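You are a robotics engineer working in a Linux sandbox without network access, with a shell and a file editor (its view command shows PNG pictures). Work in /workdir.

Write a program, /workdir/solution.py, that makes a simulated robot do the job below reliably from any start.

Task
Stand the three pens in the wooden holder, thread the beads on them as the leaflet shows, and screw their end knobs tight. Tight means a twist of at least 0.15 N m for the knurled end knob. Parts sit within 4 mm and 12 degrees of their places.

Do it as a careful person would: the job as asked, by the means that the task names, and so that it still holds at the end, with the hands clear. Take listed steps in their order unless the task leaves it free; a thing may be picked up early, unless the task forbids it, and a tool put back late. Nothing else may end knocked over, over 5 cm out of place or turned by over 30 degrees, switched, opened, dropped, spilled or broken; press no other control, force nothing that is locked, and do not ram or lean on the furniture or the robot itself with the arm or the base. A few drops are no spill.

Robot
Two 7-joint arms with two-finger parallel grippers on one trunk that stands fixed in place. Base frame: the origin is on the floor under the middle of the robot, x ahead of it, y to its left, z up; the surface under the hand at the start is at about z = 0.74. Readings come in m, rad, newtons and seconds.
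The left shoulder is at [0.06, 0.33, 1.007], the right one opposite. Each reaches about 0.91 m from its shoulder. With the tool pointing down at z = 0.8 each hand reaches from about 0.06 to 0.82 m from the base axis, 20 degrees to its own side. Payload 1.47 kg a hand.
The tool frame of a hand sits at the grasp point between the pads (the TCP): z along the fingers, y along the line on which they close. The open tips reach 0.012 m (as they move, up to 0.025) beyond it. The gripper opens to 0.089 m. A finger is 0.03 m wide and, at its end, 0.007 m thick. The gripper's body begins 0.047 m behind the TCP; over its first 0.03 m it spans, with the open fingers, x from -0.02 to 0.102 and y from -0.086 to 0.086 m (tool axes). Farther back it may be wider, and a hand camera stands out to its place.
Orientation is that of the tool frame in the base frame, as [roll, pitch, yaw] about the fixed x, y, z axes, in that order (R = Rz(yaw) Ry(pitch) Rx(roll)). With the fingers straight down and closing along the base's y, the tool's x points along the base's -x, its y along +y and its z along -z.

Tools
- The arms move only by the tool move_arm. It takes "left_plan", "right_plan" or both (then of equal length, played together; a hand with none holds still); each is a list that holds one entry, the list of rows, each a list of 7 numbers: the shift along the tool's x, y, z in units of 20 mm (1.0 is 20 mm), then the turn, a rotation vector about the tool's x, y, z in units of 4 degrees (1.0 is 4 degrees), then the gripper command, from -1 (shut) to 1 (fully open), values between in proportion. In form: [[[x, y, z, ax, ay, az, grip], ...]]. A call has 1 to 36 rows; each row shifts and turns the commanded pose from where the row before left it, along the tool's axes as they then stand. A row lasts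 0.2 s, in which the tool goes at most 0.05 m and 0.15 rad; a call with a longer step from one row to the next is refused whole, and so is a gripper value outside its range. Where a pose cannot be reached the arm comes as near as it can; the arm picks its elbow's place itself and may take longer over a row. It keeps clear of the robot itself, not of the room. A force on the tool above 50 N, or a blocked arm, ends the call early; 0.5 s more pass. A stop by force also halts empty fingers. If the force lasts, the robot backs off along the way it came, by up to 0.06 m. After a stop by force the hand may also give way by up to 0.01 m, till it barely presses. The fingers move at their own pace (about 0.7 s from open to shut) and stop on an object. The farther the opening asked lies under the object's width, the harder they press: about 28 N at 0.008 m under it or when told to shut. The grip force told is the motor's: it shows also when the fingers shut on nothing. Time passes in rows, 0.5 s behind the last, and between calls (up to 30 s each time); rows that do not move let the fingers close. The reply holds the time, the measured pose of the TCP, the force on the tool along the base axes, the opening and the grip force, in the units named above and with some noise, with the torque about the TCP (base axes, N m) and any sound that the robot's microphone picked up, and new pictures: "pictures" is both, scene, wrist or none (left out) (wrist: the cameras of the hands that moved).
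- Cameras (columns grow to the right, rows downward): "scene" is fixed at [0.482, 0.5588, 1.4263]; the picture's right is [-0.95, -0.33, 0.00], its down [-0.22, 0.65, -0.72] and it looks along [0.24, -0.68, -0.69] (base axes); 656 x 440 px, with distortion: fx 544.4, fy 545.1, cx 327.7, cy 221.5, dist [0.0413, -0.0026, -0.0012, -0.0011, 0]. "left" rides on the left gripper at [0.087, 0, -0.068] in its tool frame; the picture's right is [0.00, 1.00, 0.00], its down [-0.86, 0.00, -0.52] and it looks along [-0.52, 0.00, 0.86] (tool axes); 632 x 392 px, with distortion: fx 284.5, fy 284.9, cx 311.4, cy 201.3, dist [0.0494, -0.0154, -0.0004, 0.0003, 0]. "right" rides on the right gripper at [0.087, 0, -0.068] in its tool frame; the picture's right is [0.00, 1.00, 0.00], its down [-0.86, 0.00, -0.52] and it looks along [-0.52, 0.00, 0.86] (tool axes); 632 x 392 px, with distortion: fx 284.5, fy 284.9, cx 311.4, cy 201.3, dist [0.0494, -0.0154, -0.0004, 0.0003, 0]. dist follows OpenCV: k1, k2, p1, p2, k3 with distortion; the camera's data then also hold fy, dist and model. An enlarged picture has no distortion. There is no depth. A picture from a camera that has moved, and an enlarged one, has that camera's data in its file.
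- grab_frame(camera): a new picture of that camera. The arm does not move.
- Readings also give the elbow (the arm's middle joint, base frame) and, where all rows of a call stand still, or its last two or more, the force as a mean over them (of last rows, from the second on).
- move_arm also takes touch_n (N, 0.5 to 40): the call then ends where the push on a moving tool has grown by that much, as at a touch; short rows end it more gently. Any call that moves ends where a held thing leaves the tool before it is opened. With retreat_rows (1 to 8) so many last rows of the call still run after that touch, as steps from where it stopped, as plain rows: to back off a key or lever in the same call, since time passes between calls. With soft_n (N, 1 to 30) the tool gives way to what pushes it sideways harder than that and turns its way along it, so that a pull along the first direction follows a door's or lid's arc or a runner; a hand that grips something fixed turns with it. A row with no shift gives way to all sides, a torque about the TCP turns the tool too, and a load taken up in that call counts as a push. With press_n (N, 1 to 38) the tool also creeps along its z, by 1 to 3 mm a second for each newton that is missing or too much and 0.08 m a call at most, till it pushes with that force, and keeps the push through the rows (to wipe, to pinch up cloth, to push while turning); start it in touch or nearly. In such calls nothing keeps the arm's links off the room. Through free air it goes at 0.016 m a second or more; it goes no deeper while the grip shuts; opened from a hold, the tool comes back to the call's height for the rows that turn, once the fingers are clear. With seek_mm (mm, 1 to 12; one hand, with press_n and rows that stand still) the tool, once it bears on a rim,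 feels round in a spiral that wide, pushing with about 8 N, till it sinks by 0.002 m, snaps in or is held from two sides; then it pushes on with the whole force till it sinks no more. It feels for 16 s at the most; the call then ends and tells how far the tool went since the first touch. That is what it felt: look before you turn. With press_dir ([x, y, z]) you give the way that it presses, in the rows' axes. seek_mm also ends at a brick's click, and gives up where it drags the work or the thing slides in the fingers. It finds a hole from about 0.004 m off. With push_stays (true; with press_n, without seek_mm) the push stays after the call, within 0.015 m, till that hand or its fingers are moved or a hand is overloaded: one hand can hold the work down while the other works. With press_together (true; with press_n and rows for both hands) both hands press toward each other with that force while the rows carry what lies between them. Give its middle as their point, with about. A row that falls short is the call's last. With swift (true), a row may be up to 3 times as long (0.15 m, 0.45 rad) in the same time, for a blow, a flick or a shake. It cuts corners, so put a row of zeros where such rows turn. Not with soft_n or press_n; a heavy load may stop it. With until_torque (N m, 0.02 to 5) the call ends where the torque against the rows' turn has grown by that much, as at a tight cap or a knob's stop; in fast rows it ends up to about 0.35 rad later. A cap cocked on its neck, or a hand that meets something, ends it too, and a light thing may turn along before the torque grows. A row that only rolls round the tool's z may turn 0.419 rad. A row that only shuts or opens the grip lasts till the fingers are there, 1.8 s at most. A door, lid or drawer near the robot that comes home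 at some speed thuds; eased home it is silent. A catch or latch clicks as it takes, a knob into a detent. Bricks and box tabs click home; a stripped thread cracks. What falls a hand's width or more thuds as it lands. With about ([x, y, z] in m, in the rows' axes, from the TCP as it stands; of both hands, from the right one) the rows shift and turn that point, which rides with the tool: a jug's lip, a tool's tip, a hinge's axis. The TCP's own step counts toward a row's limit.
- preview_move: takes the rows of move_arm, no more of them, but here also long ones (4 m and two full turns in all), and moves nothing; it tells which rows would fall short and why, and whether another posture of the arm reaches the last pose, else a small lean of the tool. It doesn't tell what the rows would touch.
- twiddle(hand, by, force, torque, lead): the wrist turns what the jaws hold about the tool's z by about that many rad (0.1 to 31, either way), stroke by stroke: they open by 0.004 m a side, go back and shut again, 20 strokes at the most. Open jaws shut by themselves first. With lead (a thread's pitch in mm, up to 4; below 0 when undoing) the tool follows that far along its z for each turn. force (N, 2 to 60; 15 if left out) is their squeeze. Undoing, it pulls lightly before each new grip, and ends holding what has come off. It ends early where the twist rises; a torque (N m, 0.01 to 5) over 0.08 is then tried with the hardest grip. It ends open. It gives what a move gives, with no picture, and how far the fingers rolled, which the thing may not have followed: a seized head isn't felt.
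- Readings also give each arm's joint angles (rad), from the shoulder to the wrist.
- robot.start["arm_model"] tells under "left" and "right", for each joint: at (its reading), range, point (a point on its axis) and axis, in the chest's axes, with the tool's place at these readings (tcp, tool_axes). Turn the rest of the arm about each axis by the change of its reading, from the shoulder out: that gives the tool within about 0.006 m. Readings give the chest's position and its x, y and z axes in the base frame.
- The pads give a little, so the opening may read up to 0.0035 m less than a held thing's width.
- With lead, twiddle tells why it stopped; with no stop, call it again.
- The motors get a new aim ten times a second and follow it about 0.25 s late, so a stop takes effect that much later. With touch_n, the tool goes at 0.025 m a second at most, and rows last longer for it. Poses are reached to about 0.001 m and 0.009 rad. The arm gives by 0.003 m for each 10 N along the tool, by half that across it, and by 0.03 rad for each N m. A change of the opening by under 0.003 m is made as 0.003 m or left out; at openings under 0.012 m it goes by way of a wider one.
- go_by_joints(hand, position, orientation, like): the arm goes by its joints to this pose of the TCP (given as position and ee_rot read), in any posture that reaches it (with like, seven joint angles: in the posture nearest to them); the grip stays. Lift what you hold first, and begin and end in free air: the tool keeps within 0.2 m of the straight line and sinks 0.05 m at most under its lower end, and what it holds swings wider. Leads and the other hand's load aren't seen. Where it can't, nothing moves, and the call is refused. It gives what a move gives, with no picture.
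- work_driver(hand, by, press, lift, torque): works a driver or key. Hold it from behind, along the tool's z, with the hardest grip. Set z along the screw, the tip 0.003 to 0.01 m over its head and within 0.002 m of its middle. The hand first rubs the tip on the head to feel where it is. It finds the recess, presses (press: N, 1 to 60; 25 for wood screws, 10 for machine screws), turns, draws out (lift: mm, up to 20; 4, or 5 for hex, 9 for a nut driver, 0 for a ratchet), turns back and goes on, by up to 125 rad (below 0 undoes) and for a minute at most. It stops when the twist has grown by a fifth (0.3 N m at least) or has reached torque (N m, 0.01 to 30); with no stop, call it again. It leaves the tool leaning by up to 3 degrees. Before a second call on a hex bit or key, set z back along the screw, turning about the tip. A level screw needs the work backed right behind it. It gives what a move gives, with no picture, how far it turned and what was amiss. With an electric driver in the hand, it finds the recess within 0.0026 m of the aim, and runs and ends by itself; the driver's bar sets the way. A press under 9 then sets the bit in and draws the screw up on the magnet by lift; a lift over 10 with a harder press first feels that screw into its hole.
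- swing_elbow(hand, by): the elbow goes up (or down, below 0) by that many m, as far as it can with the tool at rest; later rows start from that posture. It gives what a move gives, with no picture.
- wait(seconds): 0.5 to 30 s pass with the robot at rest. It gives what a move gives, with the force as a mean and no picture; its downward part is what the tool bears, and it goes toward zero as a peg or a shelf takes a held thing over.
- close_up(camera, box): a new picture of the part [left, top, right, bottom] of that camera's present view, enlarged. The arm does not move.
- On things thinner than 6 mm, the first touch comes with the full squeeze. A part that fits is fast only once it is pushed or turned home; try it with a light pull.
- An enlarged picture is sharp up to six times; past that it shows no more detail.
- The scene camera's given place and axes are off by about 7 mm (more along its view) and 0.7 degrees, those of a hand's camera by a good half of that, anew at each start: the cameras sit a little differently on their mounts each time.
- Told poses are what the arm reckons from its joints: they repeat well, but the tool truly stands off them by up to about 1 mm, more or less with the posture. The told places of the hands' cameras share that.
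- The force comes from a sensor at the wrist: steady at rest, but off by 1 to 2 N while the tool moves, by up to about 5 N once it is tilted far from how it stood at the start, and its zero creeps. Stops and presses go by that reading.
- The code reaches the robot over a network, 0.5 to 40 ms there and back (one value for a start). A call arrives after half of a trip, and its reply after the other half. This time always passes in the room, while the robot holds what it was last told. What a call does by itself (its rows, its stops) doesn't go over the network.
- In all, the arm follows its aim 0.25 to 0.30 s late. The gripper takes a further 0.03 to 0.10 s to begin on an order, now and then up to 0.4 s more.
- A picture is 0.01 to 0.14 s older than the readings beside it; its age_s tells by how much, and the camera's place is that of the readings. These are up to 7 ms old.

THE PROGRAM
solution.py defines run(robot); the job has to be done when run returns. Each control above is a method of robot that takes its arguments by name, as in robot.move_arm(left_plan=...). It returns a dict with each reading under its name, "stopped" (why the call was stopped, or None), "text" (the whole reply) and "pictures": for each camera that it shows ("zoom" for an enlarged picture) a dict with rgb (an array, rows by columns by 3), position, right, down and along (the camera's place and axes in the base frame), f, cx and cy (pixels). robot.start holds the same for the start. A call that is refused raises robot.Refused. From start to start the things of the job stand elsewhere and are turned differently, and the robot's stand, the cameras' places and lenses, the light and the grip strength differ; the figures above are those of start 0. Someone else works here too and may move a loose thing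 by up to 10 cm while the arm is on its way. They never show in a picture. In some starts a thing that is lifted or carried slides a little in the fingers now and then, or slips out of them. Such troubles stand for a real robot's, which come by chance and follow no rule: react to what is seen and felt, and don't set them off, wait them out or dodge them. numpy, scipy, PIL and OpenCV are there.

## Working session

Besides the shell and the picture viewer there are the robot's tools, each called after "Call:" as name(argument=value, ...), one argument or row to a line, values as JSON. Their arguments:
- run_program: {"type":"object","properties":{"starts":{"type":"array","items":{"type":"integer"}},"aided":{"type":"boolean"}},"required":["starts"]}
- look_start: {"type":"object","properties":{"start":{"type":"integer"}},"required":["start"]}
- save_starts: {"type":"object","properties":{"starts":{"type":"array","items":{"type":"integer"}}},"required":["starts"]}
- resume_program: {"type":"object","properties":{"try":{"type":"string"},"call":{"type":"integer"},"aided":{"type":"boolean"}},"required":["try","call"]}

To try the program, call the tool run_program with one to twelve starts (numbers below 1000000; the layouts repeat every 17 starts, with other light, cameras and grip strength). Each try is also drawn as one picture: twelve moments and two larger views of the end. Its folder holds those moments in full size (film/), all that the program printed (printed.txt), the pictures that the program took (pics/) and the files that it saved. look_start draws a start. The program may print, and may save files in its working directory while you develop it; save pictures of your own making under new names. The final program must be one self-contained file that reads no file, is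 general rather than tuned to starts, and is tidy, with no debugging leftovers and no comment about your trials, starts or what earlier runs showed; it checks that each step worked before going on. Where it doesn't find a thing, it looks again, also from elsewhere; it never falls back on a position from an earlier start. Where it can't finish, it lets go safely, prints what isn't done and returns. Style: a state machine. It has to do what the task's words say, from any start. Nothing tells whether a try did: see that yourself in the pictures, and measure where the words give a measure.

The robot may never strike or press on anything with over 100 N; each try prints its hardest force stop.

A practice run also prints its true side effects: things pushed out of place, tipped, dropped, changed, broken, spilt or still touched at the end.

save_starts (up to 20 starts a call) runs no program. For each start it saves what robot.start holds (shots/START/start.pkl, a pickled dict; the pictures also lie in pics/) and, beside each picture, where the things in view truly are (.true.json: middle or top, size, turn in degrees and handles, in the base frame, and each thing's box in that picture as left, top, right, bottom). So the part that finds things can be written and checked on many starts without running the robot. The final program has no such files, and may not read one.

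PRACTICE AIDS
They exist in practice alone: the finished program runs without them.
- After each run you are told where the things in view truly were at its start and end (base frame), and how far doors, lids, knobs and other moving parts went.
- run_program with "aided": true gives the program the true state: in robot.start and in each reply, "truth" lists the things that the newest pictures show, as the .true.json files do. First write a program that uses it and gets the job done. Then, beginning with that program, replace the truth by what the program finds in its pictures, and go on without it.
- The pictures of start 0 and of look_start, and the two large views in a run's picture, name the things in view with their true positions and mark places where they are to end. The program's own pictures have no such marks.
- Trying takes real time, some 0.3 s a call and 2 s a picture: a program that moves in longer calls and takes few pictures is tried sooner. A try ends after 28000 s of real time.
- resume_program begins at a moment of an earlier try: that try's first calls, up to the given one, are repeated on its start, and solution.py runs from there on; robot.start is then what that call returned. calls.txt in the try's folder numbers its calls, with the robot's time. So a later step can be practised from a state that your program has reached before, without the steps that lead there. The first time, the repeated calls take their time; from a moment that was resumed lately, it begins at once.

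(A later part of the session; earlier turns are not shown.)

```bash
cd /workdir && ls && ls dev && wc -l dev/p*.py solution.py && cat dev/p7_job.py
```

```text
dev
dev_backup_026
dev_backup_029
dev_backup_030
dev_backup_031
dev_backup_037
dev_backup_046
dev_backup_051
mont.py
pics
runs
shots
solution.py
start0
tile.py
tilelog.py
v
a1.py
a2.py
base0.py
build.py
e1.py
e2.py
e3.py
e4.py
e5.py
e6.py
e7.py
ed.py
fix.pkl
harness.py
k1.py
k2.py
k3.py
kin.py
lib.py
lint.py
p1_geom.py
p2_view.py
p3_holder.py
p4_parts.py
p5_hand.py
p6_bench.py
p7_job.py
rec.py
show.py
slides.py
t1.py
t10.py
t11.py
t12.py
t13.py
t14.py
t15.py
t16.py
t17.py
t18.py
t19.py
t2.py
t20.py
t21.py
t22.py
t23.py
t24.py
t25.py
t26.py
t27.py
t28.py
t29.py
t3.py
t30.py
t31.py
t32.py
t33.py
t34.py
t35.py
t36.py
t4.py
t5.py
t6.py
t7.py
t8.py
t9.py
tools.py
x1.py
x2.py
x3.py
x4.py
x4a.py
x5.py
x6.py
x7.py
x8.py
x9.py
   107 dev/p1_geom.py
   314 dev/p2_view.py
   145 dev/p3_holder.py
   267 dev/p4_parts.py
   242 dev/p5_hand.py
   455 dev/p6_bench.py
   580 dev/p7_job.py
  2080 solution.py
  4190 total


# ------------------------------------------------------------------ the job

TOUCH = 4.0                 # N
SNUG = 0.09                 # N m
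TIGHT = 0.16                # N m, with a margin over the 0.15 that is asked
KNOB_GRIP = 17.5 * MM       # the TCP's height over the knob's middle, with the fingertips on the knob alone
LOW_KNOB_GRIPS = np.array([14.5, 14.0, 13.5]) * MM      # and with them on the top bead's shoulder too
SWING = 150 * DEG           # how far the wrist turns to each side
BARREL_GRIP = HOLDER_TOP + 0.03
MOST_SLIDE = 14 * MM        # how far a pen may be left to slide home by itself
BY_FLATS = 12.4 * MM        # a grip narrower than this has the barrel by its flats
CLUTTER_TOP = TABLE + 0.068
BARE_STRIP = 0.435          # the table is free of clutter up to this x
NUDGES = np.array([[0, 0, 0], [0, 0, 0], [1, 0, 0], [-1, 0, 0], [0, 1, 0], [0, -1, 0]]) * 1.3 * MM
MOST_TROUBLES = 18          # for one step


class Job(Bench):
    """The state machine. Each state is a method that gives the next state or raises Trouble."""

    def __init__(self, robot):
        super().__init__(robot)
        self.part = None
        self.ready = False          # the holder is at the work spot and both cameras are calibrated
        self.room = None            # how far points to the left of the holder are from any thing
        self.troubles = 0
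        self.doubts = []            # what could not be shown to be done

    def run(self):
        state = self.survey
        while state:
            try:
                state = state()
            except Trouble as trouble:
                print(f'Trouble: {trouble}.')
                self.troubles += 1
                state = self.recover if self.troubles <= MOST_TROUBLES else self.give_up

    # ---- the holder

    def survey(self):
        """Look over the table and learn its colour in each camera."""
        for hand in self.hands:
            hand.opening = 0.02
            self.park(hand)
            hand.go(Pose([0.54, 0.2 * hand.side, 0.99], tool_axes(0, 25 * DEG)))
            view = hand.look()
            patch = np.mgrid[0.36:0.5:0.01, -0.3:0.3:0.01, TABLE:1].reshape(3, -1).T
            hand.table = np.median(view.colours(patch), 0)
        return self.find_holder

    def find_holder(self):
        far, near = (0.58, 31), (0.42, 15)
        for x, pitch in (near, far, (0.5, 20)) if self.ready else (far, near, (0.6, 45)):
            for hand in (self.right, self.left):
                self.use(hand)
                self.travel(hand, Pose([x, 0.08 * hand.side, 0.99], tool_axes(0, pitch * DEG)), 0.95)
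                holder = spot_holder(hand.look())
                if holder:
                    self.accept_holder(holder)
                    self.holder_lost = False
                    return self.next_part if self.ready else self.fetch_holder
        raise Trouble('the holder is not in sight')

    def fetch_holder(self):
        """Set the holder down near the robot, where both hands reach it from above and from the side."""
        if self.holder_is_handy():
            return self.calibrate
        spot = self.clear_spot(self.hand, WORK_SPOT, HOLDER_SIZE,
                               (np.arange(-15, 11, 5) * MM, np.arange(-70, 71, 10) * MM))
        hand, grip, goal = self.plan_carry(spot)
        self.use(hand)
        self.calibrate_on_holder(hand, hand.outward(self.holder.p))
        hand.opening = FULL_OPENING
        self.travel(hand, (self.holder * grip).shifted(UP * 0.055))
        self.track_holder(hand)
        hand.go((self.holder * grip).shifted(UP * 0.035))
        hand.go(self.holder * grip, step=0.005, touch_n=8)
        hand.grip(0)
        if abs(hand.width - HOLDER_SIZE[1]) > 4 * MM:
            raise Trouble('the holder is not in the fingers')
        lift = UP * 0.03
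        between = Pose(0.3 * self.holder.p + 0.7 * goal.p, self.holder.R)
        hand.go(hand.aim.shifted(lift), step=0.006)
        hand.go((between * grip).shifted(lift), (goal * grip).shifted(lift), step=0.02)
        hand.move((goal * grip).shifted(-3 * MM * UP), step=0.004, touch_n=TOUCH + 2)
        hand.grip(FULL_OPENING)
        hand.rise(HOLDER_TOP + 0.06)
        self.holder = goal
        self.track_holder(hand, np.inf)
        if not self.holder_is_handy():
            raise Trouble('the holder has not come to the work spot')
        return self.calibrate

    def calibrate(self):
        """Calibrate both cameras at the work spot and tell the holder's front by its lettering."""
        ink = {1: 0.0, -1: 0.0}
        for hand in (self.hand, self.other(self.hand)):
            self.use(hand)
            for view in self.calibrate_on_holder(hand, self.row):
                aside = self.holder.local(view.eye)[1]
                if abs(aside) > 0.08:
                    side = int(np.sign(aside))
                    ink[side] = max(ink[side], lettering(view, self.holder, side))
        print('   ink', ink)  #DBG
        if max(ink.values()) < 1.5 * min(ink.values()):
            raise Trouble('the lettering of the holder was not seen')
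        if ink[1] > ink[-1]:
            self.holder = self.holder * upright([0, 0, 0], np.pi)
        # The pens go in from the near end on, so that the hand never passes one that stands.
        self.parts[:3] = sorted(self.parts[:3], key=lambda pen: self.on_axis(pen, TABLE)[0])
        self.use(self.left)
        self.room = self.room_around(self.left, self.holder.p + [0.04, 0.22, 0], holder_counts=False)
        for part in self.parts[:3]: print('   room', self.room(self.on_axis(part, 0) - np.outer([0.16, 0.2, WRIST_BACK], heading(self.row - 120 * DEG))))  #DBG
        self.ready, self.troubles = True, 0
        return self.next_part

    # ---- fetching a part

    def next_part(self):
        part = next((part for part in self.parts if not part.done), None)
        if part is not self.part:
            self.part, self.troubles = part, 0
        if part is None:
            return self.finish
        astray = not self.parts[0].placed and not self.holder_is_handy()
        for hand in self.hands:
            if hand.held:
                self.use(hand)
                return self.lay_down if astray else self.after_pick()
        if astray:
            self.ready = False
            return self.fetch_holder
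        if not part.placed:
            return self.find_part
        return self.check_turned if part.shape else self.check_pen

    def find_part(self):
        part = self.part
        for hand, point in self.lookouts(part):
            pitch = np.interp(point[0], (0.5, 0.7), (5, 20)) * DEG
            pose = hand.viewpoint(at_height(point, TABLE), hand.outward(point) / 2, 0.30, down=-0.2, pitch=pitch)
            if pose is None:
                continue
            self.use(hand)
            hand.opening = 0.02
            self.travel(hand, pose)
            hand.unwind()
            sightings = self.see_turned(hand, part, point) if part.shape else self.see_pen(hand, part)
            for part.pose, part.view in sightings:
                for taker in (hand, self.other(hand)) if part.shape else self.hands:
                    if self.grasp_for(taker, part):
                        self.note_place(part)
                        self.use(taker)
                        return self.pick_turned if part.shape else self.pick_pen
        self.troubles += 5
        raise Trouble(f'the {part.name} is nowhere in sight and in reach')

    def pick_pen(self):
        hand, part = self.hand, self.part
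        hand.opening = 0.018 if part.tried else 0.026
        self.travel(hand, hand.raised(self.grasp_for(hand, part), part.pose.p[2] + 0.04))
        self.refit_pen(hand, part)
        grasp = self.grasp_for(hand, part)
        if grasp is None:
            raise Trouble(f'the {part.name} cannot be reached')
        hand.go(grasp.shifted(UP * 0.02))
        if hand.move(grasp, step=0.004, touch_n=TOUCH + 2) and hand.pose.p[2] > grasp.p[2] + 2 * MM:
            part.tried.append(hand.azimuth(grasp))
            raise Trouble(f'the fingers met something beside the {part.name}')
        self.refit_pen(hand, part)
        hand.grip(0)
        if not 10.5 * MM < hand.width < 15 * MM:
            raise Trouble(f'the {part.name} is not in the fingers')
        held = hand.pose.inverse() * part.pose
        hand.held, part.tried = Pose(held.p * [1, 0, 1], frame_along(held.axis * [1, 0, 1], [0, 0, -1])), []
        hand.rise(LOW_TRAVEL + 0.01)
        return self.after_pick()

    def pick_turned(self):
        hand, part = self.hand, self.part
        half = part.shape.half_width(part.pose)
        hand.opening = 2 * (half + PICK_PLAY)
        grasp, obstacles = self.turned_grasp(hand, part), self.obstacles()
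        grip = grasp.shifted(-part.pose.p)
        behind = grasp.shifted(-OVERHEAD * heading(hand.azimuth(grasp)))
        overheads = [behind.shifted(-back * grasp.axis) for back in (0.035, 0.09, 0.17)]
        self.travel(hand, next((pose for pose in overheads
                                if hand.can_reach(pose) and hand.clearance(pose, obstacles) > 0.01), overheads[-1]))
        overhead = self.refit_turned(hand, part)
        if part.pose.axis[2] < 0.9:
            grip = (self.turned_grasp(hand, part) or grasp).shifted(-part.pose.p)
        part.tried.append(hand.azimuth(grip.shifted(part.pose.p)))
        print('   grasp', hand.name, round(part.tried[-1] / DEG), grip.local([0, 0, 0]) / MM, grip.axis)  #DBG
        self.travel(hand, grip.shifted(part.pose.p + UP * 0.024), TABLE + 0.05)
        self.refit_turned(hand, part, overhead)
        grasp = grip.shifted(part.pose.p)
        hand.go(grasp.shifted(UP * 0.017), settle=0)
        stopped = hand.move(grasp, step=0.004, touch_n=TOUCH)
        short = hand.pose.p[2] - grasp.p[2] if stopped else 0.0
        # A part that is hemmed in from all sides is at last taken by the fingertips and set down in the open.
        if short > (1.5 * MM if len(part.tried) < 3 else 9 * MM):
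            raise Trouble(f'the fingers met something beside the {part.name}')
        hand.grip(0)
        if not 10 * MM < hand.width < 2 * half + 2.5 * MM:
            raise Trouble(f'the {part.name} is not in the fingers')
        held = hand.pose.inverse() * part.pose
        if part.shape is not KNOB and held.axis[0] < -0.8:
            held = other_way_up(held)
        hand.held, hand.unsure, part.tried = Pose(held.p * [1, 0, 1], held.R), short > 1.5 * MM, []
        hand.rise(LOW_TRAVEL)
        return self.after_pick()

    def after_pick(self):
        """The state that suits the way in which the hand holds the part."""
        hand, part = self.hand, self.part
        axis = hand.held.axis
        if hand.unsure:
            return self.lay_down
        if part.shape is None:
            return self.stand_pen if hand is self.left and axis[0] > 0.9 and -0.45 < axis[2] < 0.06 else self.lay_down
        if axis[2] > -0.88:
            return self.lay_down
        return self.start_knob if part.shape is KNOB else self.thread_bead

    def turned_rest(self, hand):
        """A bare spot for the held bead or knob, and the tool's axes that leave it as upright as can be."""
        shifts = np.arange(-20, 61, 10) * MM, np.arange(-30, 81, 10) * MM * hand.side
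        wanted = upright([0.37, self.holder.p[1] + 0.16 * hand.side, TABLE])
        spot = self.clear_spot(hand, wanted, [0.05, 0.05], shifts).p
        axis = hand.held.axis
        tilt = np.arctan2(axis[0], -axis[2]) * (abs(axis[1]) < 0.7)
        pitch = np.clip(tilt + 2 * np.pi * (tilt < -2), -12 * DEG, 63 * DEG)
        if pitch > 25 * DEG:
            azimuth = -100 * DEG * hand.side
            self.come_sideways(hand, at_height(spot, 0.88), azimuth)
        else:
            # What tilt is left is turned to the front, from where the next grasp can take it up.
            leaning = tool_axes(0.0, pitch) @ axis
            azimuth = np.clip(-bearing(leaning), -70 * DEG, 70 * DEG) * (leaning[2] < 0.9)
        return spot, tool_axes(azimuth, pitch)

    def pen_rest(self, hand):
        """A bare spot for the held pen, and the tool's axes that leave it level and easy for the left hand."""
        shifts = np.arange(-20, 61, 10) * MM, np.arange(0, 81, 10) * MM
        wanted = upright([0.39, self.holder.p[1] + 0.18, TABLE], 60 * DEG)
        spot = self.clear_spot(hand, wanted, [0.16, 0.05], shifts).p
        way = np.sign(hand.held.axis[0])
        azimuth = 60 * DEG if way > 0 else -120 * DEG if hand is self.left else 180 * DEG
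        return spot, tool_axes(azimuth, np.clip(np.arcsin(way * hand.held.axis[2]), -0.25, 0.25))

    def lay_down(self):
        """Set the held part on the bare table, to take it anew."""
        hand, part = self.hand, self.part
        self.troubles += 1
        spot, axes = self.turned_rest(hand) if part.shape else self.pen_rest(hand)
        body = hand.held(part.shape.surface[::7] if part.shape else PEN_CORNERS)
        lowest = (np.vstack([body, [[x, 0, FINGERTIP + MM] for x in (-0.015, 0.015)]]) @ axes[2]).min()
        down = Pose(spot - at_height(axes @ body.mean(0), lowest), axes)
        self.travel(hand, down.shifted(UP * 0.05))
        hand.move(down.shifted(-MM * UP), step=0.003, touch_n=TOUCH if part.shape else 2 * TOUCH)
        # A part that has slid may be wedged behind the pads, and comes out only if they open wide.
        hand.grip(max(hand.width, 0.028 * hand.unsure) + 2 * PLAY)
        hand.held, hand.unsure, part.near = None, False, spot
        hand.go(hand.aim.shifted(UP * 0.03), step=0.006)
        self.withdraw(hand)
        return self.next_part if self.troubles <= MOST_TROUBLES else self.give_up

    # ---- pens

    def seated_pen_pose(self, hand):
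        """The tool pose with the held pen home in its hole, the hand coming from its own side.

        The barrel's corners meet those of the hole, be it held by them or by its flats. Where the wrist
        would then hang low among the other things on the table, it is turned towards the bare strip at the front.
< truncated lines 382-387 >
..._BACK), UP))
            if (wrist[2] + MOST_SLIDE > CLUTTER_TOP + WRIST_RADIUS or wrist[0] < BARE_STRIP - WRIST_RADIUS
                    or self.room([body, wrist]) > WRIST_RADIUS + 0.02):
                break
        return pose

    def beside_hole(self, part):
        """Where the left hand waits, and from where it looks, when it works on that hole."""
        azimuth = self.row - 120 * DEG
        return self.on_axis(part, 0.87) - 0.115 * heading(azimuth) + [0.05, 0, 0], azimuth

    def stand_pen(self):
        hand, part = self.hand, self.part
        depth = HOLDER_TOP - PEN_SEATED
        waiting, azimuth = self.beside_hole(part)
        self.come_sideways(hand, waiting, azimuth)
        self.track_holder(hand)
        hand.go(Pose(waiting, self.seated_pen_pose(hand).R))
        hand.lift_elbow(0.42)
        self.measure_pen(hand, part)
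        if self.after_pick() != self.stand_pen:
            return self.lay_down
        part.placed = True
        hand.go(self.seated_pen_pose(hand).shifted(UP * (depth + 0.018)))
        self.measure_pen(hand, part)
        hole = self.holder * Pose(HOLES[part.hole])
        fit = Fit([hand.look(hole.p, 0.06)], hole_outline, hole, spread(2, 2, 0.1, 0.01, 1), behind_fingers)
        print('   hole', (fit.pose.p - hole.p) / MM, round(fit.share, 2), fit.count, hand.read('joint angles'))  #DBG
        if fit.count > 8 and fit.share < 0.3:
            raise Trouble('the hole is not under the pen')
        seated = self.seated_pen_pose(hand)
        # A hand that lies nearly level stays clear of the table and lets the pen slide the last bit.
        short = np.clip(max(TABLE + 0.028 - seated([BODY_BLOCK[0], 0, BODY_BLOCK[5]])[2],
                            CLUTTER_TOP + WRIST_RADIUS - seated([0, 0, -WRIST_BACK])[2]), 0, MOST_SLIDE)
        hand.go(seated.shifted(UP * (depth + 0.003)), step=0.01)
        hand.move(seated.shifted(UP * short), step=0.003, touch_n=TOUCH)
        print('   seated', 'stopped' if hand.reading['stopped'] else None, round(short / MM), round(bearing(seated.axis) / DEG), (hand.pose.p - seated.p) / MM, hand.read('contact_force'))  #DBG
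        height = hand.pose.p[2] - seated.p[2]
        if height > ON_RIM + 6 * MM or (height > short + 2 * MM and not self.rock_pen(hand, part)):
            raise Trouble(f'the {part.name} does not go into its hole')
        hand.grip(0.03)
        hand.held = None
        hand.go((hand.aim * Pose([0, 0, -0.035])).shifted(UP * 0.03), step=0.012)
        hand.go(Pose(waiting, seated.R), Pose(waiting, tool_axes(azimuth, 45 * DEG)))
        return self.check_pen

    def rock_pen(self, hand, part):
        """With the barrel caught on the hole's rim, hold the pen loosely and circle till it slides home."""
        middle = hand.aim
        hand.grip(0.017)
        for radius in np.array([3, 4, 3, 4, 5]) * MM:
            hand.go(*[middle.shifted(radius * heading(k * np.pi / 4)) for k in range(9)], middle)
            if self.see_standing(hand, part):
                return True
        hand.grip(0)
        hand.unsure = True
        return False

    def feel_for_pen(self):
        """A pen that is not home may lean in its hole; the fingers shut over the hole to take it out."""
        hand, part = self.left, self.part
        waiting, azimuth = self.beside_hole(part)
        axes = tool_axes(azimuth, 76 * DEG)
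        grip = Pose(self.on_axis(part, BARREL_GRIP) - 0.005 * axes[:, 2], axes)
        hand.opening, part.placed = 0.046, False
        hand.go(Pose(waiting, axes), grip * Pose([0, 0, -0.05]))
        hand.go(grip, step=0.005, touch_n=TOUCH + 2)
        hand.grip(0)
        hand.held, hand.unsure = hand.pose.inverse() * upright(self.on_axis(part, PEN_SEATED + ON_RIM)), True
        raise Trouble(f'the {part.name} is not in its place')

    # ---- beads and knobs

    def over_rod(self, hand, rod, gap):
        """The tool pose that holds the part upright, with its foot that far above the rod's top."""
        axes = tool_axes(self.row)
        axis = axes @ hand.held.axis
        axes = turn(unit(np.cross(axis, UP)) * angle_between(axis, UP)) @ axes
        return Pose(rod + UP * (gap + PART_HEIGHT / 2) - axes @ hand.held.p, axes)

    def bring_over_rod(self, hand, part):
        """Bring the held part just over its rod; gives the rod's top."""
        aside = 7 * NUDGES[self.troubles % len(NUDGES)] - OVERHEAD * heading(self.row)
        self.travel(hand, self.over_rod(hand, self.on_axis(part, ROD_TOP) + aside, 0.028))
        self.track_holder(hand)
        rod = self.see_rod(hand, part) + NUDGES[part.misses % len(NUDGES)]
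        for gaps, step in (((0.02, 0.008), 0.015), ((0.003,), 0.005)):
            self.measure_turned(hand, part)
            if self.after_pick() == self.lay_down:
                raise Trouble(f'the {part.name} has tipped in the fingers')
            hand.go(*[self.over_rod(hand, rod, gap) for gap in gaps], step=step)
        print('   miss', (hand.pose.p - self.over_rod(hand, rod, 0).p) / MM)  #DBG
        part.placed = True
        return rod

    def thread_bead(self):
        hand, part = self.hand, self.part
        rod = self.bring_over_rod(hand, part)
        if hand.move(self.over_rod(hand, rod, -7 * MM), step=0.002, settle=0, touch_n=TOUCH):
            part.misses += 1
            raise Trouble(f'the {part.name} does not go onto the rod')
        home = self.over_rod(hand, self.on_axis(part, ROD_TOP), part.seat - PART_HEIGHT / 2 - ROD_TOP)
        touched = (hand.move(home.shifted(2 * MM * UP), step=0.005, settle=0, touch_n=TOUCH + 2)
                   or hand.move(home.shifted(-5 * MM * UP), step=0.0015, touch_n=TOUCH))
        print('   home', touched and touched[:20], (hand.pose.p - home.p) / MM, hand.read('contact_force'))  #DBG
        if not touched and hand.holding:
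            raise Trouble(f'there is no pen under the {part.name}')
        hand.grip(2 * (part.shape.radius + PLAY))
        hand.held = None
        hand.rise(ROD_TOP + FINGERTIP + 0.025)
        return self.check_turned

    def start_knob(self):
        """Put the knob on the rod's end and turn it till its thread has taken."""
        hand, part = self.hand, self.part
        rod = self.bring_over_rod(hand, part)
        hand.move(self.over_rod(hand, rod, -6 * MM), step=0.001, settle=0, touch_n=3)
        depth = self.over_rod(hand, rod, 0).p[2] - hand.pose.p[2]
        print('   depth', round(depth / MM, 2), (hand.pose.p - self.over_rod(hand, rod, 0).p) / MM)  #DBG
        if not (0.5 * MM < depth < 5 * MM and hand.holding and self.off_the_beads(hand, part) < 3 * MM):
            part.misses += 1
            raise Trouble('the knob does not go onto the rod')
        start = hand.aim.shifted(-0.5 * MM * UP)
        axis = upright(start(hand.held.p))
        part.turned = min(np.pi, hand.twist(start) + 130 * DEG)
        hand.go(*[axis * upright([0, 0, 0], -angle) * axis.inverse() * start
                  for angle in np.linspace(0, part.turned, 8)[1:]])
        hand.grip(2 * (KNOB.radius + PLAY))
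        hand.held = None
        hand.rise(ROD_TOP + FINGERTIP + 0.025)
        return self.check_turned

    def hold_pen(self):
        """The right hand takes the barrel by its flats, so that the twist does not turn the holder."""
        hand, part = self.right, self.part
        self.use(hand)
        azimuth = self.row + 90 * DEG
        waiting = self.on_axis(part, 0.88) - 0.13 * heading(azimuth)
        hand.opening = 0.028
        self.come_sideways(hand, waiting, azimuth)
        self.track_holder(hand)
        axes = tool_axes(azimuth, 82 * DEG)
        grip = Pose(self.on_axis(part, BARREL_GRIP) - 0.015 * axes[:, 2], axes)
        hand.go(Pose(waiting, axes), grip * Pose([0, 0, -0.04]))
        hand.go(grip, step=0.005, touch_n=TOUCH + 2)
        hand.grip(0)
        print('   keeper', hand.width, hand.read('contact_force'), hand.read('joint angles'), hand.read('elbow'))  #DBG
        if not 10 * MM < hand.width < 15 * MM:
            raise Trouble('the pen is not between the fingers')
        return self.run_down

    def on_knob(self, hand, height):
        """The tool pose at the start of a stroke, that high over the seated knob's middle."""
        point = self.part.pose.p + UP * height
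        return Pose(point, tool_axes(hand.outward(point) + SWING))

    def stroke(self, height, torque):
        """Wind back, take the knob and turn it; tells whether it withstood that torque."""
        hand = self.left
        hand.roll(hand.twist(hand.aim) - SWING)
        hand.go(self.on_knob(hand, height), step=0.004, touch_n=TOUCH + 2)
        hand.grip(0)
        width = hand.width
        if abs(width - 2 * KNOB.radius) > 4 * MM:
            raise Trouble('the knob is not between the fingers')
        turned, stopped = hand.roll(2 * SWING, push=THREAD_PITCH, until_torque=torque)
        print('   stroke', round(height / MM, 1), torque, 'turned', round(turned / DEG), round(self.part.turned + turned, 1), stopped and stopped[28:60], 'w', width, hand.width, 'z', round((hand.pose.p[2] - self.part.seat) / MM, 1), hand.read('ft_torque')[2], hand.read('contact_force'), hand.read('grasp_force'), knob_truth(self))  #DBG
        hand.grip(2 * (KNOB.radius + PLAY))
        self.part.turned += turned
        return bool(stopped) and 'torque' in stopped and width < 2 * KNOB.radius + MM

    def run_down(self):
        """The left hand turns the knob stroke by stroke till it meets the beads."""
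        hand = self.hand = self.left
        part = self.part
        part.pose = upright(self.on_axis(part, part.seat))
        hand.opening = 2 * (KNOB.radius + PLAY)
        self.travel(hand, self.on_knob(hand, 0.045), 0.94)
        knob = self.see_threaded(hand, part)
        if knob is None:
            raise Trouble('the knob is not on its pen')
        ray = knob.p - hand.camera.p
        part.pose = upright(at_height(knob.p + ray * (part.seat + part.proud - knob.p[2]) / ray[2], part.seat))
        last = part.turned + 1.6 * 2 * np.pi * THREAD_TRAVEL / THREAD_PITCH
        while part.turned < last:
            if self.stroke(KNOB_GRIP + part.proud, SNUG):
                return self.tighten_knob
        part.turned = 0.0
        raise Trouble('the knob does not run down')

    def tighten_knob(self):
        """Turn the knob home with the fingertips holding the top bead down, then try its twist."""
        for height in LOW_KNOB_GRIPS:
            self.stroke(height, TIGHT)
        if not any(self.stroke(KNOB_GRIP, TIGHT) for _ in range(3)):
            if not self.stroke(KNOB_GRIP, SNUG):
                raise Trouble('the knob does not come tight')
            self.doubts.append(f'the full twist of the {self.part.name}, on which the fingers slip')
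        self.part.done = True
        self.left.rise(ROD_TOP + FINGERTIP + 0.05)
        self.park(self.left)
        self.withdraw(self.right)
        return self.next_part

    # ---- checks, troubles and the end

    def check_pen(self):
        """See whether the pen stands home in its hole."""
        hand, part = self.left, self.part
        self.use(hand)
        waiting, azimuth = self.beside_hole(part)
        if norm(hand.aim.p - waiting) > 0.012 or not hand.level:
            self.come_sideways(hand, waiting, azimuth)
        self.track_holder(hand)
        if not self.see_standing(hand, part):
            part.near = self.on_axis(part, TABLE)
            return self.feel_for_pen
        self.withdraw(hand)
        part.done = True
        return self.next_part

    def check_turned(self):
        """See whether the bead or knob is where the leaflet has it."""
        hand, part = self.hand, self.part
        self.use(hand)
        above = self.on_axis(part, ROD_TOP + FINGERTIP + 0.025)
        if norm(hand.aim.p - above) > 0.012:
            self.travel(hand, Pose(above, tool_axes(self.row)))
        if self.see_threaded(hand, part) is None:
            part.placed, part.near, part.turned = False, self.on_axis(part, TABLE), 0.0
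            raise Trouble(f'the {part.name} is not in its place')
        if part.shape is KNOB:
            return self.hold_pen
        part.done = True
        return self.next_part

    def withdraw(self, hand):
        """Bring the hand out of whatever it was doing, into free air with the fingers down."""
        if hand.opening == 0 and not hand.held:
            if hand.width > 0.05:
                hand.move(hand.aim.shifted(-0.04 * UP), step=0.004, touch_n=TOUCH + 2)
            hand.grip(min(max(hand.width + 2.4 * PLAY, 0.028), FULL_OPENING))
        if hand.level:
            if hand.held or hand is self.left:
                hand.go(hand.aim.shifted(UP * max(0.0, (0.865 if hand.held else 0.84) - hand.aim.p[2])), step=0.008)
            if self.holder and norm((hand.aim.p - self.holder.p)[:2]) < 0.11:
                hand.back_off(0.07)
            hand.rise(0.88)
            hand.go(Pose(hand.aim.p, tool_axes(hand.azimuth(hand.aim))))
        elif self.holder and hand.clearance(hand.aim, self.obstacles()) < 0.02:
            hand.rise(ROD_TOP + FINGERTIP + 0.03)
        else:
            hand.rise(LOW_TRAVEL + 0.01)

    def recover(self):
        """Take stock after a trouble: keep what is still held, get clear, and go on from what is seen."""
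        for hand in self.hands:
            if hand.held and hand.holding:
                self.part.placed = False
            elif hand.held:
                self.part.near = hand.pose(hand.held.p if self.part.shape else [0, 0, 0])
                hand.held, hand.unsure = None, False
            self.withdraw(hand)
            if self.troubles > 2 or self.other(hand).level:
                self.park(hand)
        if not self.ready or self.holder_lost:
            return self.find_holder
        return self.next_part

    def give_up(self):
        """Set down what is held and leave the rest as it is."""
        for hand in self.hands:
            try:
                if hand.held and hand.holding:
                    self.withdraw(hand)
                    self.travel(hand, Pose([0.38, 0.2 * hand.side, LOW_TRAVEL], tool_axes(0.0)))
                    hand.move(hand.aim.shifted((TABLE + FINGERTIP - LOW_TRAVEL) * UP), step=0.003, touch_n=TOUCH)
                hand.held = None
                self.withdraw(hand)
            except Trouble as trouble:
                print(f'Trouble: {trouble}.')
        return self.finish

    def finish(self):
        """Leave the hands clear of the work and the work in plain view, and report."""
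        for hand in self.hands:
            try:
                self.park(hand)
                self.park(hand, 0.63, 0.2)
            except Trouble as trouble:
                print(f'Trouble: {trouble}.')
        left_over = [part.name for part in self.parts if not part.done] + self.doubts
        print('Not done: ' + '; '.join(left_over) + '.' if left_over else 'All three pens are done.')
        return None


def run(robot):
    Job(robot).run()
```

```bash
cd /workdir && cat dev/p4_parts.py dev/p1_geom.py
```

```text
# ------------------------------------------------------------------ beads and knobs
# Their pose is their middle, with z along the bore.

BEAD_COLOURS = ('white', 'pink', 'red', 'orange', 'yellow', 'green', 'blue')
PART_HEIGHT = 16 * MM
TRAY_FLOOR = TABLE + 4 * MM
PETAL_CENTRE = 0.517        # a petal is a circle around this share of the flower's radius


class Turned:
    """The outline of a bead or knob, from its profile (radius, z) and the rings on it, in mm."""

    def __init__(self, profile, rings, petals=0):
        profile = np.array(profile, float) * MM
        self.rings, self.petals = rings, petals
        self.radius = profile[:, 0].max()
        steps = np.linspace(0, len(profile) - 1, 25)
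        radius, z = (np.interp(steps, np.arange(len(profile)), column)[:, None] for column in profile.T)
        a = np.arange(180) * 2 * DEG
        if petals:
            off = wrap(a, 2 * np.pi / petals)
            along, across = PETAL_CENTRE * np.cos(off), PETAL_CENTRE * np.sin(off)
            radius = radius * (along + np.sqrt((1 - PETAL_CENTRE) ** 2 - across ** 2))
        self.surface = np.stack([radius * np.cos(a), radius * np.sin(a), z + 0 * a], -1).reshape(-1, 3)

    def half_width(self, pose):
        """Half the gap that the fingers need round it at that pose."""
        return self.radius if abs(pose.axis[2]) > 0.9 else np.linalg.norm(self.surface, axis=1).max()

    def best_way_up(self, pose):
        """The same pose, but with a bead's axis upward: its two ends are alike."""
        return other_way_up(pose) if self is not KNOB and pose.axis[2] < 0 else pose

    def __call__(self, eye):
        return self.silhouette(eye) + self.marks(eye)

    def marks(self, eye):
        return [ring(name, radius * MM, z * MM, 20) for name, radius, z, widest in self.rings
                if angle_between(eye - UP * z * MM, UP * z) < widest * DEG]

    def silhouette(self, eye, sectors=100):
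        seen = self.surface @ frame_along(eye)
        flat = seen[:, :2] / (norm(eye) - seen[:, 2:])
        sector = (np.arctan2(flat[:, 1], flat[:, 0]) / (2 * np.pi) * sectors + sectors).astype(int) % sectors
        order = np.lexsort((np.linalg.norm(flat, axis=1), sector))
        rim = self.surface[order[np.r_[np.diff(sector[order]) > 0, True]]]
        return [('rim', rim[::2], unit(np.roll(rim, -1, 0) - np.roll(rim, 1, 0))[::2])]

    def standing(self):
        return [turn(UP * yaw) for yaw in (np.arange(6) * 12 * DEG if self.petals else [0.0])]

    def toppled(self):
        """Every other way in which it may have come to rest."""
        tilts = {ROUND: (30, 50, 70, 90), FLOWER: (90,), KNOB: (90, 135, 180)}[self]
        return [frame_along(heading(yaw) * np.sin(tilt * DEG) + UP * np.cos(tilt * DEG), UP) @ spin
                for tilt in tilts for yaw in np.arange(16 if tilt < 180 else 1) * 22.5 * DEG
                for spin in self.standing()[::3]]


def both_ends(*rings):
    return [(name, radius, end * z, widest) for end in (1, -1) for name, radius, z, widest in rings]


BORE = both_ends(('mouth', 3.35, 8.0, 70), ('bore', 2.12, 6.85, 40))
ROUND = Turned([(9.5 * np.cos(a), 9.5 * np.sin(a)) for a in np.linspace(-1, 1, 25)],
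               BORE + both_ends(('flat', 5.27, 8.0, 70)))
FLOWER = Turned([(7.75, -8), (11.13, -6), (11.6, -3), (11.94, 0), (11.6, 3), (11.13, 6), (7.75, 8)], BORE, petals=5)
KNOB = Turned([(6.3, -8), (6.9, -7.4), (6.9, 2.85), (6.7, 4.05), (2.96, 8)],
              [('flat', 2.96, 8, 70), ('shoulder', 6.7, 4.05, 45)])


def within_reach(point):
    """Whether the point is on that part of the table where a hand has room to work."""
    return 0.3 < point[0] < 0.88 and abs(point[1]) < 0.475


def peaks(score, least, apart, count):
    """The (row, column) of the highest tops of a map."""
    tops = np.argwhere((score >= cv2.dilate(score, np.ones((apart, apart), np.uint8))) & (score > least))
    return sorted(tops, key=lambda top: -score[tuple(top)])[:count]


def lumps(plan, cell_map, least, count):
    """The places where the map is high on a patch of about a bead's size and low all round it."""
    r = np.hypot(*np.mgrid[-11:12, -11:12]) * plan.step
    disc, around = r < 8.5 * MM, (r > 16 * MM) & (r < 22 * MM)
    kernel = (disc / disc.sum() - 2 * around / around.sum()).astype(np.float32)
    score = cv2.filter2D(np.where(plan.seen, cell_map, 0.15).astype(np.float32), -1, kernel)
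    spots = [plan.point(top[::-1]) for top in peaks(score * plan.seen, least, 11, 3 * count)]
    return [spot for spot in spots if within_reach(spot)][:count]


def likely_spots(view, colour):
    """Where a part of that colour may lie: patches of the colour, then small things not unlike it."""
    plan = Plan(view, TRAY_FLOOR + 10 * MM, *DESK, step=2 * MM)
    unlike = np.linalg.norm(cv2.blur(plan.tint, (5, 5))[..., 1:] - TINTS[colour], axis=-1)
    things = [spot for spot in lumps(plan, plan.edges(), 0.2, 25) if plan.at(unlike, spot[None])[0] < 0.45]
    return (lumps(plan, likeness(plan.tint, colour), 0.15, 4) if colour in BEAD_COLOURS else []) + things[:6]


def outline_spots(view, shape):
    """Where in an enlarged picture the standing shape's outline matches."""
    z = TRAY_FLOOR + PART_HEIGHT / 2
    middle = view.on_level(view.size / 2, z)
    shrink = int(np.clip(round(view.scale(middle) * 0.4 * MM), 1, 3))
    total, shifts = Trace(view, shape, Pose(middle)).match_map(view.size[0] / 2, shrink)
    tops = peaks(total, 0.25, int(view.scale(middle) * 16 * MM / shrink), 3)
    return [view.on_level(view.size / 2 + shifts[top[::-1]], z) for top in tops]


def fit_upright(view, shape, start, reach):
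    """A fit that keeps about the height and the axis of `start`."""
    found, _ = search(view, shape, start, spread(5, 5, 5, 0.01, 0.01), reach, behind_fingers)
    poses = Pose(view.on_level(view.project(found.p), start.p[2]), start.R), start
    return max((Fit([view], shape, pose, spread(3, 3, 3, 1, 10 if shape.petals else 0.01), behind_fingers)
                for pose in poses), key=lambda fit: fit.score)


def fit_tilted(view, shape, start, reach):
    """A fit whose place is first taken from the silhouette, and its tilt from the rings inside it."""
    pose, _ = search(view, shape.silhouette, start, spread(2, 2, 3, 0.01, 0.01), reach, behind_fingers)
    if shape.marks(pose.local(view.eye)):
        pose, _ = search(view, shape.marks, pose, spread(0.01, 0.01, 0.01, 10, 0.01), 1.5 * MM, behind_fingers)
    return Fit([view], shape, pose, spread(1.5, 1.5, 3, 5, 5 if shape.petals else 0.01), behind_fingers)


def fit_resting(view, shape, point, orientations, reach):
    """The best fit of a shape that rests near that point in one of these orientations."""
    fits = [(fit_upright if axes[2, 2] > 0.99 else fit_tilted)(view, shape, Pose(point, axes), reach)
            for axes in orientations]
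    return max(fits, key=lambda fit: fit.merit)


def fit_held(view, shape, was):
    """The best fit of a shape that was at that pose in the fingers and may have slid or tipped since."""
    tilts = [heading(way) * size * DEG for size, count in ((0, 1), (12, 8), (24, 12), (38, 12))
             for way in np.arange(count) * 2 * np.pi / count]
    fits = [fit_tilted(view, shape, Pose(was.p, turn(view.tool.R @ tilt) @ was.R), 8 * MM) for tilt in tilts]
    return max(fits, key=lambda fit: fit.score + 2 * (fit is fits[0]))


def colour_at(view, point):
    """The name of the colour of the bead at that point."""
    facing = Pose(point, frame_along(view.eye - point))
    points = np.vstack([ring('', radius * MM, 0.0, 16)[1] for radius in (4, 5.5, 7)])
    tint = np.median(view.tint(sample(view.blurred(1.1), view.project(facing(points))[None])[0]), 0)
    likes = {colour: float(likeness(tint, colour)) for colour in BEAD_COLOURS}
    print('      tint', tint, max(likes, key=likes.get), round(max(likes.values()), 2))  #DBG
    return max(likes, key=likes.get) if max(likes.values()) > 0.001 else None


def identify(view, shape, point):
    """The pose of the part near that point if it has that shape, be it standing or toppled."""
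    shapes = ROUND, FLOWER, KNOB
    fits = [(rival, fit_resting(view, rival, point, rival.standing(), 13 * MM)) for rival in shapes]
    if max(fit.match for _, fit in fits) < 0.7:
        fits += [(rival, fit_resting(view, rival, point, rival.toppled(), 13 * MM)) for rival in shapes]
    best, fit = max(fits, key=lambda pair: pair[1].merit)
    print('   candidate', point, [(round(f.match, 2), round(f.score)) for _, f in fits], fit.pose.p, fit.pose.axis)  #DBG
    return fit.pose if best is shape and fit.match > 0.6 and fit.count > 25 else None


# ------------------------------------------------------------------ pens
# A pen's pose is its tip, with z towards the rod and two corners of the barrel along y.

PEN_COLOURS = ('pink', 'teal', 'purple')        # left to right, seen from the holder's lettered side
BARREL = 13 * MM, 82 * MM
COLLAR_TOP = 86 * MM
PEN_LENGTH = 140 * MM
PEN_SEATED = TABLE + 6 * MM         # height of the tip in the holder
ON_RIM = HOLDER_TOP - PEN_SEATED - BARREL[0]      # how much higher it is with the barrel on the hole's rim
PEN_ON_RAILS = TABLE + 18 * MM      # height of its axis
PEN_CORNERS = np.vstack([hexagon(12 * MM, z) for z in BARREL] + [[0, 0, 0], [0, 0, PEN_LENGTH]])


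def pen_outline(eye):
    corners = hexagon(12 * MM)
    facing = [np.dot(eye - corners[i], corners[i] + corners[i - 1]) > 0 for i in range(6)]
    edges = flanks('rod', 1.5 * MM, COLLAR_TOP + 8 * MM, PEN_LENGTH - 2 * MM, eye, 7)
    for i in range(6):
        if facing[i] != facing[(i + 1) % 6]:
            edges.append(line('barrel', corners[i] + UP * (BARREL[0] + 2 * MM), corners[i] + UP * BARREL[1], 20))
        if facing[i]:
            for z, shrink in ((BARREL[0] - MM, 0.85), (BARREL[1], 1.0)):
                edges.append(line('end', shrink * corners[i - 1] + UP * z, shrink * corners[i] + UP * z, 3))
    if eye[2] > COLLAR_TOP + 10 * MM:
        edges.append(ring('collar', 5.6 * MM, COLLAR_TOP, 12))
    for side in (1, -1):
        across = heading(bearing(eye) + side * np.pi / 2)
        edges.append(line('cone', across * 0.6 * MM, across * 4.4 * MM + UP * 10 * MM, 5))
    return edges


def pen_spots(view, colour):
    """Middle and direction of each barrel-sized patch of that colour."""
    plan = Plan(view, PEN_ON_RAILS, *DESK, step=2 * MM)
    like = np.sqrt(likeness(plan.tint, colour)) * plan.seen
    rows, columns = np.mgrid[-26:27, -26:27] * plan.step
    yaws, scores = np.arange(0, 180, 4) * DEG, []
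    for yaw in yaws:
        along = np.abs(columns * np.cos(yaw) + rows * np.sin(yaw))
        across = np.abs(rows * np.cos(yaw) - columns * np.sin(yaw))
        inside = (along < 35 * MM) & (across < 6.5 * MM)
        around = (along < 48 * MM) & (across < 20 * MM) & ((along > 38 * MM) | (across > 10 * MM))
        scores.append(cv2.filter2D(like, -1, (inside / inside.sum() - 2 * around / around.sum()).astype(np.float32)))
    return [(plan.point(top[::-1]), yaws[np.argmax(scores, 0)[tuple(top)]])
            for top in peaks(np.max(scores, 0), 0.25, 25, 3)]


def lying_pen(middle, yaw):
    return Pose(middle - heading(yaw) * np.mean(BARREL), frame_along(heading(yaw), UP))


def fit_lying_pen(view, pen):
    pose, _ = search(view, pen_outline, pen, spread(0.01, 6, 6, 0.01, 0.01), 8 * MM, behind_fingers)
    return Fit([view], pen_outline, pose, [6 * MM, 4 * MM, 4 * MM, 4 * DEG, 1.5 * DEG, 2 * DEG], behind_fingers,
               reaches=(10, 7, 4, 3, 2))


def fit_slanted_pen(views, pen):
    """The best fit, in pictures from two places, of a pen that may lie with one end up."""
    middle, fits = Pose([0, 0, np.mean(BARREL)]), []
    for slant in np.arange(-12, 13, 6) * DEG:
        pose = pen * middle * Pose([0, 0, 0], turn([0, slant, 0])) * middle.inverse()
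        for view in views:
            pose, _ = search(view, pen_outline, pose, spread(6, 6, 6, 0.01, 0.01), 8 * MM, behind_fingers)
        fits.append(Fit(views, pen_outline, pose, spread(6, 4, 4, 4, 5), behind_fingers, reaches=(10, 10, 7, 4, 3, 2)))
    return max(fits, key=lambda fit: fit.share)


def end_for_end(pen):
    return lying_pen(pen([0, 0, np.mean(BARREL)]), bearing(-pen.axis))


def rod_contrast(view, pen):
    """How clearly a thin line shows where this pose has the rod."""
    across, along = np.meshgrid(np.arange(-7, 7.1, 0.5) * MM, np.arange(COLLAR_TOP + 5 * MM, PEN_LENGTH, 2 * MM))
    points = pen(along[..., None] * UP) + across[..., None] * unit(np.cross(pen.axis, view.eye - pen.p))
    uv = view.project(points)
    seen = (view.inside(uv) & ~behind_fingers(view, points)).all(1)
    if seen.sum() < 5:
        return 0.0
    tone = sample(view.tones(0.8)[..., 0], uv[seen])
    return float(np.abs(np.median(2 * tone[:, 10:-10] - tone[:, 5:-15] - tone[:, 15:-5], 0)).max())


def pen_colour(view, pen):
    """Which pen's colour the barrel has."""
    points = pen(np.outer(np.linspace(0.02, 0.075, 12), UP))
    tint = np.median(view.tint(sample(view.blurred(1.1), view.project(points)[None])[0]), 0)
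    return min(PEN_COLOURS, key=lambda colour: norm(tint[1:] - TINTS[colour]))


def fit_standing_pen(view, pen):
    def hidden(view, points):
        return behind_fingers(view, points) | (points[:, 2] < HOLDER_TOP + 2 * MM)

    pose, _ = search(view, pen_outline, pen, spread(3, 3, 3, 0.01, 0.01), 5 * MM, hidden)
    return Fit([view], pen_outline, pose, spread(1.5, 1.5, 4, 1, 4), hidden, prior=pen)


def rod_outline(eye, length):
    """The top `length` of a rod, in axes at its top."""
    edges = [ring('top', 0.85 * MM, 0.0, 12), ring('edge', 1.5 * MM, -0.7 * MM, 10, bearing(eye) + np.pi / 2, np.pi)]
    return edges + flanks('rod', 1.5 * MM, -length, -1.5 * MM, eye, 10)
"""Beaded pens: stand three pens in the holder, thread the beads, screw the knobs tight.

All lengths are in metres and all angles in radians, in the robot's base frame.
"""
import itertools

import cv2
import numpy as np
from scipy.optimize import least_squares
from scipy.spatial.transform import Rotation

MM = 0.001
DEG = np.pi / 180
UP = np.array([0.0, 0.0, 1.0])


# ------------------------------------------------------------------ geometry

def unit(v):
    v = np.asarray(v, float)
    return v / np.maximum(np.linalg.norm(v, axis=-1, keepdims=True), 1e-12)


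def norm(v):
    return float(np.linalg.norm(v))


def wrap(angle, period=2 * np.pi):
    return (angle + period / 2) % period - period / 2


def heading(yaw):
    return np.array([np.cos(yaw), np.sin(yaw), 0.0])


def bearing(v):
    return float(np.arctan2(v[1], v[0]))


def at_height(point, z):
    return np.array([point[0], point[1], z])


def angle_between(a, b):
    return float(np.arccos(np.clip(unit(a) @ unit(b), -1, 1)))


def turn(rotvec):
    return cv2.Rodrigues(np.asarray(rotvec, float))[0]


def rotvec(matrix):
    return Rotation.from_matrix(matrix).as_rotvec()


def frame_along(axis, hint=(1.0, 0.0, 0.0)):
    """Axes whose z is `axis` and whose x is as near to `hint` as can be."""
    z = unit(axis)
    y = np.cross(z, hint)
    if norm(y) < 1e-3:
        y = np.cross(z, np.roll(hint, 1))
    y = unit(y)
    return np.column_stack([np.cross(y, z), y, z])


def tool_axes(azimuth, pitch=0.0):
    """Fingers down with the camera towards `azimuth`, then raised that way by `pitch`."""
    return frame_along(-UP, heading(azimuth)) @ turn([0, pitch, 0])


class Pose:
    """A place `p` and axes `R`; a part's z is its own axis."""

    def __init__(self, p, R=np.eye(3)):
        self.p = np.array(p, float)
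        self.R = np.array(R, float)

    @property
    def axis(self):
        return self.R[:, 2]

    def __call__(self, local):
        return np.asarray(local, float) @ self.R.T + self.p

    def __mul__(self, other):
        return Pose(self(other.p), self.R @ other.R)

    def inverse(self):
        return Pose(-self.R.T @ self.p, self.R.T)

    def local(self, points):
        return (np.asarray(points, float) - self.p) @ self.R

    def shifted(self, by):
        return Pose(self.p + by, self.R)

    def nudged(self, x):
        """Moved by x[:3] and turned by x[3:6], both in its own axes."""
        return Pose(self(x[:3]), self.R @ turn(x[3:6]))


def upright(point, yaw=0.0):
    return Pose(point, turn(UP * yaw))


def other_way_up(pose):
    return pose * Pose([0, 0, 0], turn([np.pi, 0, 0]))
```

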